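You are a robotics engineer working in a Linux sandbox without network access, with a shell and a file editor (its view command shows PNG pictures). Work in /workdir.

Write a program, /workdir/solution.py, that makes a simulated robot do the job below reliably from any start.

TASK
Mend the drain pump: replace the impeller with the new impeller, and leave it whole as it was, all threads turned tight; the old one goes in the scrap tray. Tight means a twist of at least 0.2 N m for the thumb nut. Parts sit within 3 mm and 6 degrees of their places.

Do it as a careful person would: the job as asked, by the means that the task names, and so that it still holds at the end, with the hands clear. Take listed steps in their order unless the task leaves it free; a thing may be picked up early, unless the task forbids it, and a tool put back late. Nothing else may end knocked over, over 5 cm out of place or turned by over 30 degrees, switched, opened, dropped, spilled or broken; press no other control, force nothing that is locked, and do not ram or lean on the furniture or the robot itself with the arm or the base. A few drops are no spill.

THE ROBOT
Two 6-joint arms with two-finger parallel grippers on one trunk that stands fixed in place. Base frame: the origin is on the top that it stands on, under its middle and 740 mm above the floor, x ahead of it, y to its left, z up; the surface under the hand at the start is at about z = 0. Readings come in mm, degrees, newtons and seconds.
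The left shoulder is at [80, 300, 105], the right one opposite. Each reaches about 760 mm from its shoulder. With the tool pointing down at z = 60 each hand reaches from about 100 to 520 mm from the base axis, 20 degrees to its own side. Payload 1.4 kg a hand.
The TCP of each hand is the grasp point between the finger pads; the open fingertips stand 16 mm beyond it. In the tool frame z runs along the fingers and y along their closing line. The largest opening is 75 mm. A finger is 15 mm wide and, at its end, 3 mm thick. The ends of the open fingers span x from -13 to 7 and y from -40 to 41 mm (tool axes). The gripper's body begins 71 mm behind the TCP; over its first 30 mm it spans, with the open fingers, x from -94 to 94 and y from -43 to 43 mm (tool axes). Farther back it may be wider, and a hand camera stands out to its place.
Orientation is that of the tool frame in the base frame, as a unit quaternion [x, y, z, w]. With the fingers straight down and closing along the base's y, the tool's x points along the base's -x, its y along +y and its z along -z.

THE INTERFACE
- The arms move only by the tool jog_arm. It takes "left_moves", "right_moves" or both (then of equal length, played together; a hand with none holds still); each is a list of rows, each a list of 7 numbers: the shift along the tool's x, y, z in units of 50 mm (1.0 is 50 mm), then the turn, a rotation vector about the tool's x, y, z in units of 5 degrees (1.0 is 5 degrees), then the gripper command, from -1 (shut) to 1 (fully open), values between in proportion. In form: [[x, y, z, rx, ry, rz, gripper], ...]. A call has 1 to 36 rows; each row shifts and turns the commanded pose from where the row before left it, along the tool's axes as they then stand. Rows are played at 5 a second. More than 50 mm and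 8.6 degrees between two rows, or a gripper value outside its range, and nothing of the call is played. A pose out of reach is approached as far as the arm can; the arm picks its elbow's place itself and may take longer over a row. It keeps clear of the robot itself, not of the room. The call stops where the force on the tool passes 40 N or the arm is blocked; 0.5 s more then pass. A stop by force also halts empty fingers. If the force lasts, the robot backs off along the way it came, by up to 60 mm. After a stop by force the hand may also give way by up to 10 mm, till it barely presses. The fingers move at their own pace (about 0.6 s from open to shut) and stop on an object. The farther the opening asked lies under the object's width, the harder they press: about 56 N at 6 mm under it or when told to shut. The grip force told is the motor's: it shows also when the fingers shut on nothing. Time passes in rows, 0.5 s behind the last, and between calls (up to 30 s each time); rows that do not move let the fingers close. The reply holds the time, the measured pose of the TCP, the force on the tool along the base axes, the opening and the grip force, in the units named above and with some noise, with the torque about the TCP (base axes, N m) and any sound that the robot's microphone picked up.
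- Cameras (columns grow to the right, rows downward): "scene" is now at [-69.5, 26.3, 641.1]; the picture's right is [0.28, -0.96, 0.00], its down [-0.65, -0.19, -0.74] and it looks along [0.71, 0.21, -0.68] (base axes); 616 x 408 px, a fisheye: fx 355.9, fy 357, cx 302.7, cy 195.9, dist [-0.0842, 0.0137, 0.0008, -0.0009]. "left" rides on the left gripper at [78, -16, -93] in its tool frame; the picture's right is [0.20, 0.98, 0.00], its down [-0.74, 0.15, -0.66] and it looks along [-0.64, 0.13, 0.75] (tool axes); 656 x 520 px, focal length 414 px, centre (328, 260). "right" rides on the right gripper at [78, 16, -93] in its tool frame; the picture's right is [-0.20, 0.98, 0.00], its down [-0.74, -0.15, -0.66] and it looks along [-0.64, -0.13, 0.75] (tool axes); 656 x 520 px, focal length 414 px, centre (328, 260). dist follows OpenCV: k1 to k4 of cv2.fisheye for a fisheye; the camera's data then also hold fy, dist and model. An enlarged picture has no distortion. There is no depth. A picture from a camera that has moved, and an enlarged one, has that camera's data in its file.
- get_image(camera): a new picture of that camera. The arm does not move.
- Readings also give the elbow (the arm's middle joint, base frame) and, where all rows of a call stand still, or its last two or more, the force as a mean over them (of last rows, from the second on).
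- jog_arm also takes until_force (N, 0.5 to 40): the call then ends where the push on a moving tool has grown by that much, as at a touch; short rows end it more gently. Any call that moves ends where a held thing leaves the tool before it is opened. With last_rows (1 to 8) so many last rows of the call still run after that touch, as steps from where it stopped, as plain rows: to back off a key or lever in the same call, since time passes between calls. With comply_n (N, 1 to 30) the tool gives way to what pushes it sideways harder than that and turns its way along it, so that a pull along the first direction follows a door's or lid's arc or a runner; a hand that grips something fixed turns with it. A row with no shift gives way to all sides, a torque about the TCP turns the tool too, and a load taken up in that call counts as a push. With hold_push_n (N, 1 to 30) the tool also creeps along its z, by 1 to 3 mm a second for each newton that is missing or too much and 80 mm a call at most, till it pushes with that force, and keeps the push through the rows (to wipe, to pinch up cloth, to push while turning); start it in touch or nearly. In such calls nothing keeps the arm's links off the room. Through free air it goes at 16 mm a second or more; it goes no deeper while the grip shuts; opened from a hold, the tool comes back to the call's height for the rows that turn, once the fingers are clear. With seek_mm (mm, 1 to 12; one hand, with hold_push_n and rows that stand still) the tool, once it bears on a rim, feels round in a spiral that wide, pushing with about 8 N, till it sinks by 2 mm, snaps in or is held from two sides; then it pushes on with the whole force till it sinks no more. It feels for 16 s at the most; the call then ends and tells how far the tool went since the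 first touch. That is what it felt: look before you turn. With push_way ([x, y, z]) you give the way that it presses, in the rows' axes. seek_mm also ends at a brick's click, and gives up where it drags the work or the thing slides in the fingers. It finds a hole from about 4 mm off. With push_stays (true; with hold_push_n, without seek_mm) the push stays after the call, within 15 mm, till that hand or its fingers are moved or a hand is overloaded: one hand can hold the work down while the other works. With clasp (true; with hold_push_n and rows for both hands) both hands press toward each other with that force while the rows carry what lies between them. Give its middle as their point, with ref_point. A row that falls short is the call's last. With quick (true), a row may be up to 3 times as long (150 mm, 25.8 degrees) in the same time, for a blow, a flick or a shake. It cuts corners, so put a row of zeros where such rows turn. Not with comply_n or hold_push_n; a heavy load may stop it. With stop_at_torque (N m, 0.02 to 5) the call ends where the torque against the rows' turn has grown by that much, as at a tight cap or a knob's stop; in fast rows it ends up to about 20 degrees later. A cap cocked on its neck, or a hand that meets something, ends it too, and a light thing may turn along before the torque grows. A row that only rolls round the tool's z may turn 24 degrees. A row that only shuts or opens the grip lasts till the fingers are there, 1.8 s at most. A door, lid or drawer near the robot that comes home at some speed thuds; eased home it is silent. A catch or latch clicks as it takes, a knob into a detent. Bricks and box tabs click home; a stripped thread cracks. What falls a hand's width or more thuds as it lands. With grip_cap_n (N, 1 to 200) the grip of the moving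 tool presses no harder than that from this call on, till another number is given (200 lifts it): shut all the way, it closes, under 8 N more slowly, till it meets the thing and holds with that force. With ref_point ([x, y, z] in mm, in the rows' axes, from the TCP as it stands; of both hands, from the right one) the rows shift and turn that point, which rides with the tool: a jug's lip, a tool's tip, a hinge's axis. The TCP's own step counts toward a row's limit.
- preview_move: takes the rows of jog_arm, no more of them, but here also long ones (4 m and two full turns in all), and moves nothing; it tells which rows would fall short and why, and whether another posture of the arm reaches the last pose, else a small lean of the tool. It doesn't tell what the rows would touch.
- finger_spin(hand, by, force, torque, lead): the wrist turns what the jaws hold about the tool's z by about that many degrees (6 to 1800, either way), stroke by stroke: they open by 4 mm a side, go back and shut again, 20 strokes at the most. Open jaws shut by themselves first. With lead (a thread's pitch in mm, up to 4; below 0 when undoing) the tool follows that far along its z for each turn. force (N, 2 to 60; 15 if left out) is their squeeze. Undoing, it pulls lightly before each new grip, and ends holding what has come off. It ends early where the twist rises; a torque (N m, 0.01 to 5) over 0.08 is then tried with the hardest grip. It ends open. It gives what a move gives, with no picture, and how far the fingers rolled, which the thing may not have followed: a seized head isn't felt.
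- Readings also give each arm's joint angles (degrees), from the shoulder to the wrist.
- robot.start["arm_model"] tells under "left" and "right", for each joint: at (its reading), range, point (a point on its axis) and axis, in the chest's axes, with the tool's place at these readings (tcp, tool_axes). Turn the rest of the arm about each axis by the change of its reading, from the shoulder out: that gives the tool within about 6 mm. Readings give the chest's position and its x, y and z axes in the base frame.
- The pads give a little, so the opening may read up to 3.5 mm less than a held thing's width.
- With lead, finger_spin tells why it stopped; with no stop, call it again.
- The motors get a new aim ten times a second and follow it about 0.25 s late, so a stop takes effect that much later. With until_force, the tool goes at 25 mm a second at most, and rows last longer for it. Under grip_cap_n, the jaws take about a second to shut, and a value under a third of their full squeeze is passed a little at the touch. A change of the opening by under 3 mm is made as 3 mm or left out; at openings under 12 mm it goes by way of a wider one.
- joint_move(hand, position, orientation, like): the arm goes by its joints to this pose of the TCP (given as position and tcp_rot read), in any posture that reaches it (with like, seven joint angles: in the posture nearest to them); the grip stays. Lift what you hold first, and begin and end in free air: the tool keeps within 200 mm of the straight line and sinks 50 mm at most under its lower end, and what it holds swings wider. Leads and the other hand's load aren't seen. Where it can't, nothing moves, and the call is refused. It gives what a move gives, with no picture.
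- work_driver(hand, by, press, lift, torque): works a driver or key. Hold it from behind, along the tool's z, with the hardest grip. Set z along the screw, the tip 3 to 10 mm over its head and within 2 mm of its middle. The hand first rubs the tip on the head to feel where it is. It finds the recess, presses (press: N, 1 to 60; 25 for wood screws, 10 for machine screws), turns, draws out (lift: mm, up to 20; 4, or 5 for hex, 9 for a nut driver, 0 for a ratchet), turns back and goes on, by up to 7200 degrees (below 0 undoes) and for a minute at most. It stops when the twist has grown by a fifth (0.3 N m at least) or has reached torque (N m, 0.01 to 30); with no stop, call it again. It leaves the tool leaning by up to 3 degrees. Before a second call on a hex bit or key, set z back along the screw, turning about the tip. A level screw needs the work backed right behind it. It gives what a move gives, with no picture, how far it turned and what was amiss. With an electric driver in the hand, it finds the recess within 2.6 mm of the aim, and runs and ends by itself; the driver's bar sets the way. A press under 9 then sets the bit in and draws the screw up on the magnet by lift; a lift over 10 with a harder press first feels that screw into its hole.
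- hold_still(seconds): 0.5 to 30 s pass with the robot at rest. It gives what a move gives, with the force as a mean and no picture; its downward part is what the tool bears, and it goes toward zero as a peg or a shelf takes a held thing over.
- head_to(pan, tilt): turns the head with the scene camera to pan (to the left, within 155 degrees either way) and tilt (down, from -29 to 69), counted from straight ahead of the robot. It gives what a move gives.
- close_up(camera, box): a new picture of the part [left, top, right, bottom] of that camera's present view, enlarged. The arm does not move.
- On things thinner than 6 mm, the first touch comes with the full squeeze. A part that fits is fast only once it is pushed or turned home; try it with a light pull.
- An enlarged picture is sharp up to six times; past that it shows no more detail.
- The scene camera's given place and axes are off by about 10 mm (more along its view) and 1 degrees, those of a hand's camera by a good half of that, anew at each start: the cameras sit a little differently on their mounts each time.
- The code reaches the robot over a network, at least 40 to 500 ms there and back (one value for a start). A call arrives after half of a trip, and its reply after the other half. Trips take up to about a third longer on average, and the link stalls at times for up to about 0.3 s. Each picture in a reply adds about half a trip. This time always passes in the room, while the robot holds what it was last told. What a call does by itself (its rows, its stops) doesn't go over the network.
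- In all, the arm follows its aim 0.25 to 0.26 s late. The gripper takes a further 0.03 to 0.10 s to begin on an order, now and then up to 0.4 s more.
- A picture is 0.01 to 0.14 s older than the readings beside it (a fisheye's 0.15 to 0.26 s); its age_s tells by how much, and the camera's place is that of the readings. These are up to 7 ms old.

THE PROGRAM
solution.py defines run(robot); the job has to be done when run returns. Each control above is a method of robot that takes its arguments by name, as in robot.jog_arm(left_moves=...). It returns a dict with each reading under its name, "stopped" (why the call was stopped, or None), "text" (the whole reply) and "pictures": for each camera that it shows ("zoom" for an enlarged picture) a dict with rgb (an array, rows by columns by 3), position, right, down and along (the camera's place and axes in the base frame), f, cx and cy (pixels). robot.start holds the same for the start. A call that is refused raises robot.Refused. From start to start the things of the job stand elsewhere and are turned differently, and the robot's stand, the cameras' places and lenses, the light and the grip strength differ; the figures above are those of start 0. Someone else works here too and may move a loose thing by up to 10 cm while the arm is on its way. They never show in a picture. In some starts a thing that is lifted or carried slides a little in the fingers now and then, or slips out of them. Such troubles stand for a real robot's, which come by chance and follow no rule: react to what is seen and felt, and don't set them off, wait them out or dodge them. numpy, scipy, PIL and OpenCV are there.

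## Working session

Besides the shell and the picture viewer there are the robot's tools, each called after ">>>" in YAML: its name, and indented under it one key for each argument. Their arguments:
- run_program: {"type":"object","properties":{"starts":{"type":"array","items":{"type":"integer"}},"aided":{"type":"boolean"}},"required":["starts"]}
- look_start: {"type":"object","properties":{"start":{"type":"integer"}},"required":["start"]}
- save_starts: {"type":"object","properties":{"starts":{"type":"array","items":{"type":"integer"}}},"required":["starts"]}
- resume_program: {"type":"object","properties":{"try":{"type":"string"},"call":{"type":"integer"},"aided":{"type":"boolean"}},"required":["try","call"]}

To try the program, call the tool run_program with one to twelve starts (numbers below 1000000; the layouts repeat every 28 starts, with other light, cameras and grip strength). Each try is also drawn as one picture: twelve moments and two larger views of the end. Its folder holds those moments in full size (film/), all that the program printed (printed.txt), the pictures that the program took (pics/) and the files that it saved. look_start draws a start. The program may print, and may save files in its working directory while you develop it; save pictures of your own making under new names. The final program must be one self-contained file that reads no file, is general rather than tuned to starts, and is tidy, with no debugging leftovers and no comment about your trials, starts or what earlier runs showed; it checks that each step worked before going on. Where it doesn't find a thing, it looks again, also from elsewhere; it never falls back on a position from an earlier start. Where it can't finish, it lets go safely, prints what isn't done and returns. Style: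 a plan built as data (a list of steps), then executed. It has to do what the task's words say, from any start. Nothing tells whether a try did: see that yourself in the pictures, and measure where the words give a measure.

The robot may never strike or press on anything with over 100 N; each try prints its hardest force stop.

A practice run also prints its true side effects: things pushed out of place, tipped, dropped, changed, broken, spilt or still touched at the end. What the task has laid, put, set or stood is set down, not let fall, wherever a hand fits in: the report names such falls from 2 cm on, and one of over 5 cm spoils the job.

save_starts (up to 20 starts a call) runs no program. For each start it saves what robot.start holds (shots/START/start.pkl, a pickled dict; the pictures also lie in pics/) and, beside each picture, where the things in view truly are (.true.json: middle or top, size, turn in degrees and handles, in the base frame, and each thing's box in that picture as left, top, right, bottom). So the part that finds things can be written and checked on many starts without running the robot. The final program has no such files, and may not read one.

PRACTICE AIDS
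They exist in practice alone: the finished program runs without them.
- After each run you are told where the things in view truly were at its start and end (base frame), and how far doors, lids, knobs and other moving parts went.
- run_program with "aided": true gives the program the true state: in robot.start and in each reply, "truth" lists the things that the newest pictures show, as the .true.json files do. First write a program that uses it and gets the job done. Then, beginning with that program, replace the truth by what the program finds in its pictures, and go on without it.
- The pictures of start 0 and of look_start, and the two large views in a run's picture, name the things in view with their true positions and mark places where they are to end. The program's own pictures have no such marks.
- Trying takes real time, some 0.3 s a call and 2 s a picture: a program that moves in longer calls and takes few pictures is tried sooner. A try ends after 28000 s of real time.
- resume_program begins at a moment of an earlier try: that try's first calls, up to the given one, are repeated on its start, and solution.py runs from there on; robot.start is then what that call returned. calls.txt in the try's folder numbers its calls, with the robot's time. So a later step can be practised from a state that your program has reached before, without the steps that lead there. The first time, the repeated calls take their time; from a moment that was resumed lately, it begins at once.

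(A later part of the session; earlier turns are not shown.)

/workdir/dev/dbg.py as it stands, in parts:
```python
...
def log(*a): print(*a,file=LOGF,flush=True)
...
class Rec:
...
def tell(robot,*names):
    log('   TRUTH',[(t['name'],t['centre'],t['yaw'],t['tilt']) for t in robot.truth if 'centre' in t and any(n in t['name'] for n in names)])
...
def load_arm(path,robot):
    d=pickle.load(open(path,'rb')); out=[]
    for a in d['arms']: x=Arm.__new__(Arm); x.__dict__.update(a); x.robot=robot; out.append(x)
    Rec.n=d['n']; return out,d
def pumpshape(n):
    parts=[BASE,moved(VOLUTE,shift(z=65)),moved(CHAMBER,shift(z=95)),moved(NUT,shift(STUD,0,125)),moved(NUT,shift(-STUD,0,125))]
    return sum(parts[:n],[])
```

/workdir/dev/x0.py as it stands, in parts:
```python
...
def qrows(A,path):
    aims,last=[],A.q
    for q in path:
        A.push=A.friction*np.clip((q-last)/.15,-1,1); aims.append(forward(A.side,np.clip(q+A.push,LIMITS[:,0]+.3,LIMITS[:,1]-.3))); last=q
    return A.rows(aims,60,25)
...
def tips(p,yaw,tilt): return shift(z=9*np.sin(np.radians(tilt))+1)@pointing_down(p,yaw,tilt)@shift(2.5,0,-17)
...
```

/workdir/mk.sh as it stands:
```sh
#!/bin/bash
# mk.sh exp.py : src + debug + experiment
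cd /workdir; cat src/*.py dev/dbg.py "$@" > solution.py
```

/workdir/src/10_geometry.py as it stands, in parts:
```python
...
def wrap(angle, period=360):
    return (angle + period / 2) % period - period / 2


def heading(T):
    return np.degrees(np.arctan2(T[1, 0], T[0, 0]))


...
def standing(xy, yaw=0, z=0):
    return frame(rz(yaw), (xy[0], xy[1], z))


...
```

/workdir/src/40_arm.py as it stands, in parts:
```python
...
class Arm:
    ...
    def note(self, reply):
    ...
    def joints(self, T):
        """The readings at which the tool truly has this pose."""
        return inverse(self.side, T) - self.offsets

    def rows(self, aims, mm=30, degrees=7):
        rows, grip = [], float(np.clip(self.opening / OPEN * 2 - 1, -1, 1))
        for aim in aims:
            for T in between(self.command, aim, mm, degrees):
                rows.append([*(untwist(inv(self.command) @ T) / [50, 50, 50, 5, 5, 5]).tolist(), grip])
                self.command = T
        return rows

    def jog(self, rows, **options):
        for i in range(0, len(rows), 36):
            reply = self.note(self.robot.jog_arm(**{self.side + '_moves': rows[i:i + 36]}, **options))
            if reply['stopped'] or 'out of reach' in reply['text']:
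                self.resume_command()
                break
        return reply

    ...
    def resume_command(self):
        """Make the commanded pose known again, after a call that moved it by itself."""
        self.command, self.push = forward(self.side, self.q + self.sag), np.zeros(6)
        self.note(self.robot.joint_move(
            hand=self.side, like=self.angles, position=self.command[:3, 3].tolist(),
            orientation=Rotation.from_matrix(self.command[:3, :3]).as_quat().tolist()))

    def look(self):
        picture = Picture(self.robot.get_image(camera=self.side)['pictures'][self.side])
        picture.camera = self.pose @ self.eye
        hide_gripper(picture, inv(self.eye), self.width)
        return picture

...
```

```bash
cd /workdir; cat runs/018_start0/log.txt | grep -v get_image | grep -v '  fit' | cut -c1-190 | sed "s/'like.*//; s/, ('thumb nut', .289.*//"
```

```text
#484 t746.2 jog_ar l n3 [246.0, 84.9, 158.2] F [1.1, -3.4, 3.8] [0.04, 0.05, 0.04] w 24.6 43.4 
GAUGE [ 0.58 -0.31 11.32  0.14 -0.18  0.03]
   TRUTH [('thumb nut', [250.0, 95.0, 145.0], -42.0, 1)
#486 t748.5 jog_ar l n4 [245.7, 85.6, 151.6] F [4.8, -5.3, 6.0] [0.23, 0.02, 0.08] w 24.6 43.6 
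GAUGE [ 1.34  0.3   4.84  0.15 -0.6   0.01]
   TRUTH [('thumb nut', [250.0, 96.0, 138.0], -42.0, 0)
#488 t750.6 jog_ar l n3 [245.7, 85.7, 151.3] F [3.0, -4.0, 6.2] [0.35, 0.28, -0.02] w 24.6 42.9 
GAUGE [ 1.44  0.29  4.76 -0.29 -0.34 -0.1 ]
   TRUTH [('thumb nut', [250.0, 96.0, 138.0], -42.0, 0)
yaw 39.72057688633561 -140.27942311366442
#490 t753.0 jog_ar l n3 [245.5, 85.6, 148.4] F [0.9, -2.0, 2.2] [0.11, 0.01, -0.02] w 37.6 0.2 
   TRUTH [('thumb nut', [250.0, 96.0, 138.0], -42.0, 0)
#492 t754.4 jog_ar l n1 [248.3, 87.7, 148.2] F [-2.3, -0.1, -1.3] [0.01, -0.02, -0.08] w 37.6 0.0 {'quick': True}
rise 5.79721548087457
   TRUTH [('thumb nut', [250.0, 96.0, 138.0], -42.0, 0)
SAVED k0 at call 493
#494 t758.6 jog_ar l n13 [252.0, 92.9, 147.4] F [-2.2, -2.7, 4.7] [0.03, 0.05, 0.1] w 25.2 16.6 {'quick': True}
#495 t762.0 jog_ar l n13 [246.8, 88.0, 145.3] F [-3.4, 3.3, -3.9] [-0.12, -0.06, -0.08] w 38.2 0.0 {'quick': True}
rise 5.348455173786704
   TRUTH [('thumb nut', [250.0, 96.0, 138.0], 109.0, 0)
SAVED k1 at call 496
#497 t766.3 jog_ar l n13 [252.8, 93.4, 144.6] F [-1.0, -1.2, 2.0] [-0.17, 0.04, 0.11] w 25.2 21.2 {'quick': True}
#498 t769.9 jog_ar l n13 [247.0, 87.7, 145.1] F [-1.4, 2.0, -1.8] [-0.16, 0.02, -0.06] w 38.2 0.1 {'quick': True}
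rise 4.7812610080329705
   TRUTH [('thumb nut', [250.0, 96.0, 137.0], -100.0, 0)
SAVED k2 at call 499
#500 t774.7 jog_ar l n13 [251.8, 93.9, 144.3] F [-2.3, -1.1, 0.1] [0.05, -0.02, 0.14] w 25.2 20.8 {'quick': True}
#501 t779.1 jog_ar l n13 [247.3, 87.7, 146.4] F [0.6, 1.0, -0.8] [-0.11, -0.05, -0.08] w 38.2 0.1 {'quick': True}
rise 4.102104357291296
   TRUTH [('thumb nut', [250.0, 96.0, 137.0], 50.0, 0)
SAVED k3 at call 502
#503 t783.6 jog_ar l n13 [252.1, 93.8, 145.7] F [-6.6, 3.3, -0.6] [-0.22, -0.05, 0.09] w 25.1 20.8 {'quick': True}
#504 t788.0 jog_ar l n13 [246.8, 87.3, 145.5] F [-1.7, 1.5, -1.6] [-0.08, 0.04, -0.09] w 38.1 0.1 {'quick': True}
rise 3.713458034575183
   TRUTH [('thumb nut', [250.0, 96.0, 136.0], -160.0, 0)
SAVED k4 at call 505
#506 t792.2 jog_ar l n13 [252.9, 93.3, 145.0] F [-3.1, -1.4, 0.4] [-0.12, 0.0, 0.11] w 25.1 20.8 {'quick': True}
#507 t795.9 jog_ar l n13 [245.7, 88.0, 145.8] F [0.8, 0.2, -0.6] [-0.13, -0.02, -0.13] w 38.1 0.1 {'quick': True}
rise 2.971892653422344
   TRUTH [('thumb nut', [250.0, 96.0, 135.0], -11.0, 0)
SAVED k5 at call 508
#509 t800.1 jog_ar l n13 [251.4, 93.3, 144.9] F [-1.4, 0.0, -0.5] [-0.18, 0.02, 0.12] w 25.1 20.8 {'quick': True}
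#510 t803.7 jog_ar l n13 [245.8, 88.1, 145.2] F [-4.6, 4.1, -4.1] [-0.05, -0.07, -0.08] w 38.1 0.1 {'quick': True}
rise 2.472828059598342
   TRUTH [('thumb nut', [250.0, 96.0, 135.0], 139.0, 0)
SAVED k6 at call 511
#512 t808.0 jog_ar l n13 [252.3, 94.0, 143.9] F [-5.2, 0.3, 0.0] [-0.01, 0.05, 0.08] w 25.1 21.1 {'quick': True}
#513 t811.3 jog_ar l n13 [246.0, 88.2, 145.5] F [-5.1, 4.4, -4.9] [-0.15, 0.0, -0.07] w 38.1 0.0 {'quick': True}
rise 1.8315010730744206
   TRUTH [('thumb nut', [250.0, 96.0, 134.0], -71.0, 0)
SAVED k7 at call 514
#515 t815.6 jog_ar l n13 [252.2, 94.2, 144.6] F [-6.7, 1.4, -0.4] [-0.22, -0.1, 0.11] w 25.1 20.9 {'quick': True}
#516 t820.0 jog_ar l n13 [246.6, 88.7, 145.1] F [-2.1, 2.8, -2.0] [-0.08, -0.01, -0.12] w 38.1 0.1 {'quick': True}
rise 1.2509360616856782
   TRUTH [('thumb nut', [250.0, 96.0, 134.0], 79.0, 0)
SAVED k8 at call 517
#518 t824.2 jog_ar l n13 [251.4, 93.6, 143.9] F [-4.6, 2.1, 0.0] [-0.06, 0.06, 0.08] w 25.1 20.6 {'quick': True}
#519 t827.6 jog_ar l n13 [246.4, 86.7, 144.8] F [-1.2, 0.1, -1.7] [-0.03, 0.01, -0.1] w 38.1 0.1 {'quick': True}
rise 0.6963583329295204
   TRUTH [('thumb nut', [250.0, 96.0, 133.0], -130.0, 0)
SAVED k9 at call 520
#521 t832.1 jog_ar l n13 [252.4, 94.0, 143.4] F [-1.0, 0.3, 0.2] [-0.15, 0.04, 0.06] w 25.2 20.4 {'quick': True}
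#522 t835.6 jog_ar l n13 [246.7, 88.9, 145.8] F [-1.4, 1.6, -2.5] [-0.11, 0.01, -0.1] w 38.2 0.0 {'quick': True}
rise 0.15498641343741326
   TRUTH [('thumb nut', [250.0, 96.0, 133.0], 22.0, 0)
SAVED k10 at call 523
#524 t839.9 jog_ar l n13 [256.2, 95.1, 144.4] F [-4.5, 2.5, -0.1] [-0.02, -0.1, 0.13] w 25.1 20.1 {'quick': True}
#525 t843.9 jog_ar l n13 [246.6, 88.2, 145.0] F [-1.7, 1.2, -0.9] [-0.05, -0.03, -0.05] w 37.9 0.1 {'quick': True}
rise -0.7177663325224586
   TRUTH [('thumb nut', [250.0, 96.0, 132.0], -120.0, 0)
SAVED k11 at call 526
#527 t848.6 jog_ar l n13 [256.8, 95.9, 144.1] F [-3.3, 1.0, -0.2] [0.1, -0.08, 0.2] w 25.1 22.9 {'quick': True}
#528 t852.1 jog_ar l n13 [245.7, 89.2, 144.9] F [-2.2, 3.1, -3.4] [-0.11, -0.02, -0.09] w 38.1 0.1 {'quick': True}
rise -0.7424886680013714
   TRUTH [('thumb nut', [250.0, 96.0, 132.0], -130.0, 0)
SAVED k12 at call 529
#530 t856.4 jog_ar l n13 [259.8, 97.0, 143.8] F [-0.1, -0.7, 0.5] [-0.09, 0.02, 0.29] w 24.6 17.2 {'quick': True}
#531 t860.0 jog_ar l n13 [245.9, 89.4, 145.3] F [-2.2, 1.8, -3.2] [-0.13, 0.02, -0.08] w 37.5 0.1 {'quick': True}
rise -0.9278735424286708
   TRUTH [('thumb nut', [250.0, 96.0, 132.0], -134.0, 0)
SAVED k13 at call 532
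#533 t864.3 jog_ar l n13 [259.2, 97.0, 143.9] F [-3.2, 1.3, 0.5] [0.09, 0.12, 0.34] w 24.8 16.6 {'quick': True}
#534 t867.9 jog_ar l n13 [245.3, 90.0, 145.4] F [0.4, 0.6, -1.3] [-0.08, 0.05, -0.11] w 37.6 0.0 {'quick': True}
```

```bash
cd /workdir
cat > dev/e16.py <<'EOF'
def run(robot):
    r=Rec(robot); (A,B),d=load_arm('/workdir/runs/018_start0/k10.pkl',r); W=standing((250,50),-90); S=pumpshape(3)
    P=lambda yaw,dz=0: tips((250,96,128.5+dz),yaw,10)
    def arc(a,b,step=22,dz=0): return qrows(A,[A.joints(P(y,dz)) for y in np.linspace(a,b,int(abs(b-a)/step)+2)[1:]])
    A.opening=0; A.jog(A.rows([A.command]*4)); A.jog(arc(50,-50,8))
    for a in range(-50,-165,-5):
        A.jog(arc(a,a-5,8)+A.rows([P(0)]*0)); o=A.note(r.hold_still(seconds=.5)); log('   yaw',a-5,'lag',wrap(heading(A.pose)-180-(a-5)).round(1),'M',A.moment,o.get('heard'))
        if a%15==0: A.look(); tell(r,'nut')
    A.opening=38; A.jog(A.rows([A.command]*3)+arc(-165,50,22,0),quick=True); A.opening=0; A.jog(A.rows([A.command]*4))
    for a in range(50,-100,-8):
        o=A.jog(arc(a,a-8,9)); log('   yaw',a-8,'lag',wrap(heading(A.pose)-180-(a-8)).round(1),'M',A.moment,o.get('heard'))
        if a%3==0: A.look(); tell(r,'nut')
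EOF
./mk.sh dev/x0.py dev/e16.py
```

```text
(no output)
```

>>> resume_program:
  try: "runs/018_start0"
  call: 523
  aided: true

```text
start 0: the program crashed; ended at 838 s after 2 calls; force stops 0; side effects: dp nut0 is still touched; picture: runs/019_start0/film.png
truly, at the start (base frame, mm): pump volute middle [250.0, 44.0, 80.0], turned -90.0 degrees; lint chamber middle [250.0, 57.0, 112.0], turned -90.0 degrees; new impeller middle [130.0, -131.0, 12.0], turned -48.0 degrees; thumb nut middle [250.0, 96.0, 132.0], turned -90.0 degrees; thumb nut middle [250.0, 4.0, 132.0], turned -90.0 degrees; scrap top [269.0, -249.0, 4.0], turned -51.0 degrees; scrap tray middle [269.0, -249.0, 11.0], turned -51.0 degrees; pump leaflet middle [521.0, 12.0, 133.0], turned -94.0 degrees
truly, at the end (base frame, mm): seal ring middle [249.0, 50.0, 63.0], turned -90.0 degrees; pump volute middle [250.0, 44.0, 80.0], turned -90.0 degrees; lint chamber middle [250.0, 57.0, 112.0], turned -91.0 degrees; thumb nut middle [250.0, 96.0, 133.0], turned 22.0 degrees; thumb nut middle [289.0, 213.0, 8.0], turned -46.0 degrees; impeller middle [267.0, -243.0, 16.0], turned -139.0 degrees; scrap top [269.0, -249.0, 4.0], turned -51.0 degrees; scrap tray middle [269.0, -249.0, 11.0], turned -51.0 degrees; pump leaflet middle [521.0, 12.0, 133.0], turned -94.0 degrees
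Traceback (most recent call last):
  File "solution.py", line 667, in run
    A.opening=0; A.jog(A.rows([A.command]*4)); A.jog(arc(50,-50,8))
                                               ~~~~~^^^^^^^^^^^^^^^
  File "solution.py", line 483, in jog
    reply = self.note(self.robot.jog_arm(**{self.side + '_moves': rows[i:i + 36]}, **options))
                      ~~~~~~~~~~~~~~~~~~^^^^^^^^^^^^^^^^^^^^^^^^^^^^^^^^^^^^^^^^^^^^^^^^^^^^^
  File "solution.py", line 580, in f
    try: r=getattr(s.r,name)(**k)
           ~~~~~~~~~~~~~~~~~^^^^^
Refused: row 1 steps farther than a row can; nothing moved
```

```bash
cd /workdir; cat runs/019_start0/log.txt | grep -E 'yaw|TRUTH|stopp' | cut -c1-190 | sed "s/'like.*//; s/, ('thumb nut', .289.*//"; grep jog_ar runs/019_start0/log.txt | tail -3
```

```text
#524 t837.8 jog_ar l n4 [248.0, 88.0, 145.7] F [-2.9, 1.5, 0.2] [-0.21, -0.3, 0.0] w 24.8 56.2 
REFUSED jog_arm row 1 steps farther than a row can; nothing moved
```

```bash
cd /workdir && sed -i 's/def arc(a,b,step=22,dz=0): return/def arc(a,b,step=22,dz=0): return (qrows if step>10 else lambda A,p: A.rows([forward(A.side,q) for q in p],40,8.3))(A,[A.joints(P(y,dz)) for y in np.linspace(a,b,int(abs(b-a)\/step)+2)[1:]]) #/' dev/e16.py && ./mk.sh dev/x0.py dev/e16.py
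```

```text
(no output)
```

>>> resume_program:
  try: "runs/018_start0"
  call: 523
  aided: true

```text
start 0: the program ran to its end; ended at 922 s after 82 calls; force stops 0; side effects: dp nut0 is still touched; picture: runs/020_start0/film.png
truly, at the start (base frame, mm): pump volute middle [250.0, 44.0, 80.0], turned -90.0 degrees; lint chamber middle [250.0, 57.0, 112.0], turned -90.0 degrees; new impeller middle [130.0, -131.0, 12.0], turned -48.0 degrees; thumb nut middle [250.0, 96.0, 132.0], turned -90.0 degrees; thumb nut middle [250.0, 4.0, 132.0], turned -90.0 degrees; scrap top [269.0, -249.0, 4.0], turned -51.0 degrees; scrap tray middle [269.0, -249.0, 11.0], turned -51.0 degrees; pump leaflet middle [521.0, 12.0, 133.0], turned -94.0 degrees
truly, at the end (base frame, mm): seal ring middle [249.0, 49.0, 63.0], turned -90.0 degrees; pump volute middle [250.0, 44.0, 81.0], turned -90.0 degrees; lint chamber middle [250.0, 58.0, 113.0], turned -90.0 degrees; thumb nut middle [250.0, 96.0, 132.0], turned 93.0 degrees; thumb nut middle [289.0, 213.0, 8.0], turned -46.0 degrees; impeller middle [267.0, -243.0, 16.0], turned -139.0 degrees; scrap top [269.0, -249.0, 4.0], turned -51.0 degrees; scrap tray middle [269.0, -249.0, 11.0], turned -51.0 degrees; pump leaflet middle [521.0, 12.0, 133.0], turned -94.0 degrees
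```

```bash
cd /workdir; cat runs/020_start0/log.txt | grep -E 'yaw|TRUTH|stopp' | cut -c1-190 | sed "s/'like.*//; s/, ('thumb nut', .289.*//"; grep jog_ar runs/020_start0/log.txt | tail -3
```

```text
   yaw -55 lag 1.0 M [ 0.18 -0.03  0.11] None
   yaw -60 lag 1.1 M [ 0.15 -0.12  0.09] None
   yaw -65 lag 1.0 M [0.12 0.01 0.12] None
   TRUTH [('thumb nut', [250.0, 96.0, 132.0], -91.0, 0)
   yaw -70 lag 1.0 M [ 0.1  -0.16  0.08] None
   yaw -75 lag 1.2 M [-0.05 -0.13  0.08] None
   yaw -80 lag 1.3 M [-0.07 -0.05  0.11] None
   TRUTH [('thumb nut', [250.0, 96.0, 132.0], -106.0, 0)
   yaw -85 lag 1.0 M [-0.02 -0.02  0.08] None
   yaw -90 lag 1.1 M [-0.11 -0.08  0.11] None
   yaw -95 lag 1.1 M [-0.15 -0.05  0.1 ] None
   TRUTH [('thumb nut', [250.0, 96.0, 132.0], -121.0, 0)
   yaw -100 lag 0.9 M [-0.03 -0.05  0.12] None
   yaw -105 lag 1.0 M [-0.05 -0.04  0.07] None
   yaw -110 lag 1.3 M [-0.12 -0.13  0.07] None
   TRUTH [('thumb nut', [250.0, 96.0, 132.0], -136.0, 0)
   yaw -115 lag 1.0 M [-0.11 -0.05  0.11] None
   yaw -120 lag 1.0 M [-0.12 -0.11  0.1 ] None
   yaw -125 lag 1.1 M [-0.1  -0.06  0.05] None
   TRUTH [('thumb nut', [250.0, 96.0, 132.0], -151.0, 0)
   yaw -130 lag 0.8 M [-0.14 -0.06  0.1 ] None
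   yaw -135 lag 0.7 M [-0.13 -0.04  0.11] None
   yaw -140 lag 0.9 M [-0.12 -0.06  0.1 ] None
   TRUTH [('thumb nut', [250.0, 96.0, 132.0], -166.0, 0)
   yaw -145 lag 0.9 M [-0.14 -0.08  0.14] None
   yaw -150 lag 0.9 M [-0.13 -0.09  0.13] None
   yaw -155 lag 1.3 M [0.1  0.11 0.12] None
   TRUTH [('thumb nut', [250.0, 96.0, 132.0], 180.0, 0)
   yaw -160 lag 1.4 M [-0.05 -0.01  0.15] None
   yaw -165 lag 1.3 M [-0.14 -0.03  0.19] None
   yaw 42 lag 1.7 M [-0.16 -0.26  0.32] None
   yaw 34 lag 2.2 M [-0.1  -0.24  0.27] None
   TRUTH [('thumb nut', [250.0, 96.0, 132.0], 157.0, 0)
   yaw 26 lag 2.5 M [ 0.07 -0.13  0.4 ] None
   yaw 18 lag 2.4 M [ 0.01 -0.06  0.38] None
   yaw 10 lag 2.4 M [-0.01 -0.05  0.47] None
   TRUTH [('thumb nut', [250.0, 96.0, 132.0], 145.0, 0)
   yaw 2 lag 2.8 M [ 0.22 -0.05  0.4 ] None
   yaw -6 lag 3.5 M [ 0.24 -0.07  0.46] None
   yaw -14 lag 4.1 M [ 0.26 -0.1   0.5 ] None
   TRUTH [('thumb nut', [250.0, 96.0, 132.0], 126.0, 0)
   yaw -22 lag 4.4 M [0.35 0.01 0.62] None
   yaw -30 lag 5.1 M [ 0.38 -0.08  0.71] None
   yaw -38 lag 5.2 M [0.21 0.24 0.6 ] None
   TRUTH [('thumb nut', [250.0, 96.0, 132.0], 109.0, 0)
   yaw -46 lag 4.2 M [ 0.4  -0.06  0.59] None
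   yaw -54 lag 3.1 M [0.19 0.09 0.43] None
   yaw -62 lag 3.1 M [ 0.22 -0.2   0.4 ] None
   TRUTH [('thumb nut', [250.0, 96.0, 132.0], 104.0, 0)
   yaw -70 lag 4.4 M [-0.03 -0.06  0.65] None
   yaw -78 lag 4.9 M [ 0.14 -0.33  0.71] None
   yaw -86 lag 4.5 M [ 0.13 -0.28  0.63] None
   TRUTH [('thumb nut', [250.0, 96.0, 132.0], 94.0, 0)
   yaw -94 lag 3.6 M [ 0.06 -0.38  0.5 ] None
   yaw -102 lag 2.6 M [ 0.02 -0.35  0.46] None
#602 t919.4 jog_ar l n1 [247.4, 90.7, 144.5] F [-0.7, -2.0, 0.1] [0.13, -0.28, 0.63] w 24.8 55.9 
#604 t920.9 jog_ar l n1 [248.2, 92.5, 144.4] F [-3.2, -0.5, 0.9] [0.06, -0.38, 0.5] w 24.8 56.3 
#605 t921.9 jog_ar l n1 [248.3, 91.8, 144.4] F [-4.0, -1.0, 0.4] [0.02, -0.35, 0.46] w 24.3 56.0 
```

```bash
cd /workdir
cat > dev/e17.py <<'EOF'
def run(robot):
    r=Rec(robot); (A,B),d=load_arm('/workdir/runs/018_start0/k7.pkl',r); W=standing((250,50),-90); S=pumpshape(3)
    P=lambda yaw,dz=0: tips((250,96,128.5+dz),yaw,10)
    def arc(a,b,step=22,dz=0): return qrows(A,[A.joints(P(y,dz)) for y in np.linspace(a,b,int(abs(b-a)/step)+2)[1:]])
    for k in range(7):
        A.opening=15; A.jog(A.rows([A.command]*2))
        R=arc(50,-160,22,-1); o=A.note(r.jog_arm(left_moves=R,quick=True,stop_at_torque=.35)); y=wrap(heading(A.pose)-180); log('yaw',y,o.get('heard'))
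        if o['stopped']:
            A.resume_command()
        A.opening=38; A.jog(A.rows([A.command]*3)+arc(y,50,22,0),quick=True); A.look(); tell(r,'nut')
    o=r.preview_move(left_moves=[[0,0,-1,0,0,0,1],[3,0,0,0,0,0,1],[0,4,0,0,0,0,1],[0,0,4,0,0,0,1],[0,0,-4,0,0,0,1]]); log(o)
EOF
./mk.sh dev/x0.py dev/e17.py
```

```text
(no output)
```

>>> resume_program:
  try: "runs/018_start0"
  call: 514
  aided: true

```text
start 0: the program ran to its end; ended at 864 s after 33 calls; force stops 0; side effects: none; picture: runs/021_start0/film.png
truly, at the start (base frame, mm): pump volute middle [250.0, 44.0, 80.0], turned -90.0 degrees; lint chamber middle [250.0, 57.0, 112.0], turned -90.0 degrees; new impeller middle [130.0, -131.0, 12.0], turned -48.0 degrees; thumb nut middle [250.0, 96.0, 132.0], turned -90.0 degrees; thumb nut middle [250.0, 4.0, 132.0], turned -90.0 degrees; scrap top [269.0, -249.0, 4.0], turned -51.0 degrees; scrap tray middle [269.0, -249.0, 11.0], turned -51.0 degrees; pump leaflet middle [521.0, 12.0, 133.0], turned -94.0 degrees
truly, at the end (base frame, mm): seal ring middle [249.0, 50.0, 63.0], turned -90.0 degrees; pump volute middle [250.0, 44.0, 81.0], turned -90.0 degrees; lint chamber middle [250.0, 58.0, 112.0], turned -90.0 degrees; thumb nut middle [250.0, 96.0, 132.0], turned -155.0 degrees; thumb nut middle [289.0, 213.0, 8.0], turned -46.0 degrees; impeller middle [267.0, -243.0, 16.0], turned -139.0 degrees; scrap top [269.0, -249.0, 4.0], turned -51.0 degrees; scrap tray middle [269.0, -249.0, 11.0], turned -51.0 degrees; pump leaflet middle [521.0, 12.0, 133.0], turned -94.0 degrees
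```

```bash
cd /workdir; cat runs/021_start0/log.txt | grep -v get_im | cut -c1-1500 | sed "s/'like.*//; s/, ('thumb nut', .289.*//"
```

```text
#515 t813.0 jog_ar l n2 [247.4, 87.1, 145.9] F [-3.0, 1.7, 0.2] [-0.32, -0.39, 0.0] w 24.8 54.6 
#516 t815.8 jog_ar l n10 [252.5, 94.1, 145.1] F [-4.3, 0.1, -0.7] [0.27, 0.2, 0.1] w 24.8 54.0 {'quick': True, 'stop_at_torque': 0.35}
yaw -160.0111119088095 None
#517 t819.3 jog_ar l n13 [246.5, 88.7, 144.5] F [-5.7, 4.6, -5.8] [-0.16, -0.01, -0.08] w 37.8 0.0 {'quick': True}
   TRUTH [('thumb nut', [250.0, 96.0, 134.0], 79.0, 0)
#519 t821.2 jog_ar l n2 [247.6, 87.7, 144.6] F [-1.8, 2.1, 0.2] [-0.21, -0.29, -0.01] w 24.8 55.7 
#520 t824.3 jog_ar l n10 [252.0, 94.4, 143.5] F [-4.7, 1.3, 0.0] [0.14, 0.13, 0.1] w 24.8 56.2 {'quick': True, 'stop_at_torque': 0.35}
yaw -159.7267544336875 None
#521 t827.9 jog_ar l n13 [245.8, 90.1, 144.6] F [-3.9, 2.9, -4.2] [-0.11, -0.07, -0.06] w 37.8 0.1 {'quick': True}
   TRUTH [('thumb nut', [250.0, 96.0, 133.0], -131.0, 0)
#523 t829.6 jog_ar l n2 [247.9, 88.4, 144.7] F [-4.0, 3.6, 0.2] [-0.36, -0.29, -0.02] w 24.8 55.9 
#524 t833.2 jog_ar l n10 [251.6, 93.0, 143.6] F [0.0, -3.3, 1.8] [0.29, 0.23, 0.14] w 24.8 55.2 {'quick': True, 'stop_at_torque': 0.35}
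yaw -159.99348362274887 None
#525 t836.8 jog_ar l n13 [245.5, 88.2, 145.5] F [0.4, -0.4, 1.1] [-0.08, 0.1, -0.07] w 37.6 0.1 {'quick': True}
   TRUTH [('thumb nut', [250.0, 96.0, 133.0], 19.0, 0)
#527 t838.5 jog_ar l n2 [247.1, 87.4, 145.4] F [-3.0, 1.7, 0.1] [-0.21, -0.31, 0.0] w 24.8 56.0 
#528 t842.0 jog_ar l n10 [249.3, 93.2, 144.8] F [0.7, 0.0, 0.6] [-0.26, -0.31, -0.1] w 24.8 55.8 {'quick': True, 'stop_at_torque': 0.35} stopped in row 9 (left hand): the torque grew by the amount asked; the commanded pose is now the measured one
yaw -117.98574804106518 None
#529 t842.9 joint_ l n0 [249.5, 93.3, 144.8] F [-0.3, 0.6, 0.3] [-0.13, -0.17, -0.02] w 24.8 55.4 {
#530 t846.1 jog_ar l n11 [246.3, 88.1, 145.6] F [-1.1, 2.9, -2.7] [-0.16, 0.02, -0.08] w 37.8 0.1 {'quick': True}
   TRUTH [('thumb nut', [250.0, 96.0, 132.0], -147.0, 0)
#532 t847.8 jog_ar l n2 [248.0, 88.2, 145.5] F [-2.0, 1.3, 0.4] [-0.22, -0.31, 0.0] w 24.3 53.3 
#533 t849.0 jog_ar l n10 [246.3, 87.1, 145.7] F [0.2, -0.3, 0.6] [0.15, 0.07, -0.25] w 24.3 53.6 {'quick': True, 'stop_at_torque': 0.35} stopped in row 3 (left hand): the torque grew by the amount asked; the commanded pose is now the measured one
yaw 36.983296090734655 None
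#534 t850.0 joint_ l n0 [246.6, 87.2, 145.7] F [0.4, -0.1, 0.6] [0.2, 0.0, -0.01] w 24.3 53.0 {
#535 t851.7 jog_ar l n4 [247.2, 87.5, 145.9] F [-0.2, -0.6, -0.7] [0.08, -0.09, -0.1] w 38.2 0.0 {'quick': True}
   TRUTH [('thumb nut', [250.0, 96.0, 132.0], -158.0, 0)
#537 t853.4 jog_ar l n2 [247.3, 87.3, 145.6] F [-2.8, 3.5, -1.0] [-0.44, -0.43, -0.04] w 24.8 53.4 
#538 t854.6 jog_ar l n10 [248.4, 88.6, 145.5] F [-3.8, 4.8, 0.0] [-0.25, -0.14, -0.25] w 24.1 49.2 {'quick': True, 'stop_at_torque': 0.35} stopped in row 3 (left hand): the torque grew by the amount asked; the commanded pose is now the measured one
yaw 30.49438530958753 None
#539 t855.6 joint_ l n0 [248.7, 88.7, 145.6] F [0.7, 0.3, 0.5] [-0.28, -0.17, -0.02] w 24.1 49.7 {
#540 t857.6 jog_ar l n4 [246.1, 87.5, 145.6] F [0.4, 0.7, 0.6] [0.05, -0.04, -0.11] w 38.1 0.1 {'quick': True}
   TRUTH [('thumb nut', [250.0, 96.0, 132.0], -164.0, 0)
#542 t859.4 jog_ar l n2 [246.8, 87.1, 145.7] F [-2.5, 2.9, 0.2] [-0.39, -0.33, -0.02] w 24.8 53.8 
#543 t860.5 jog_ar l n10 [249.1, 89.1, 145.6] F [-0.2, 0.9, 0.4] [-0.12, -0.09, -0.24] w 24.1 50.2 {'quick': True, 'stop_at_torque': 0.35} stopped in row 2 (left hand): the torque grew by the amount asked; the commanded pose is now the measured one
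yaw 40.0131894377015 None
#544 t861.5 joint_ l n0 [249.5, 89.2, 145.6] F [0.8, -0.8, 0.5] [0.02, -0.14, -0.02] w 24.1 50.6 {
#545 t863.2 jog_ar l n4 [248.0, 86.5, 146.0] F [0.9, 1.4, -0.1] [0.03, -0.04, -0.07] w 38.1 0.2 {'quick': True}
   TRUTH [('thumb nut', [250.0, 96.0, 132.0], -155.0, 0)
#547 preview_move {}
{'stopped': None, 'text': 'left hand would fall short: row 1, 2, 3, 4, 5 (row 1: joint 4 at its end (1 is at the shoulder); short by 22.0 mm and 0.0 degrees; no clear posture reaches the last pose from here)', 'left hand would fall short': 'row 1, 2, 3, 4, 5 (row 1: joint 4 at its end (1 is at the shoulder); short by 22.0 mm and 0.0 degrees; no clear posture reaches the last pose from here)', 'truth': [{'name': 'seal ring', 'centre': [249.0, 50.0, 63.0], 'size': [58.0, 58.0, 5.0], 'yaw': -90.0, 'tilt': 0, 'foot_top_z': [60.0, 65.0]}, {'name': 'pump volute', 'centre': [250.0, 44.0, 81.0], 'size': [120.0, 56.0, 30.0], 'yaw': -90.0, 'tilt': 1, 'foot_top_z': [64.0, 97.0]}, {'name': 'lint chamber', 'centre': [250.0, 58.0, 112.0], 'size': [122.0, 56.0, 34.0], 'yaw': -90.0, 'tilt': 1, 'foot_top_z': [94.0, 131.0]}, {'name': 'thumb nut', 'centre': [250.0, 96.0, 132.0], 'size': [26.0, 26.0, 15.0], 'yaw': -155.0, 'tilt': 0, 'foot_top_z': [125.0, 140.0]}, {'name': 'thumb nut', 'centre': [289.0, 213.0, 8.0], 'size': [26.0, 26.0, 15.0], 'yaw': -46.0, 'tilt': 0, 'foot_top_z': [0.0, 15.0]}, {'name': 'impeller', 'centre': [267.0, -243.0, 16.0], 'size': [38.0, 38.0, 24.0], 'yaw': -139.0, 'tilt': 0, 'foot_top_z': [4.0, 28.0]}, {'name': 'scrap', 'top': [269.0, -249.0, 4.0], 'size': [104.0, 94.0], 'yaw': -51.0}, {'name': 'scrap tray', 'centre': [269.0, -249.0, 11.0], 'size': [110.0, 100.0, 22.0], 'yaw': -51.0, 'tilt': 0, 'foot_top_z': [0.0, 22.0]}, {'name': 'pump leaflet', 'centre':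 [521.0, 12.0,
```

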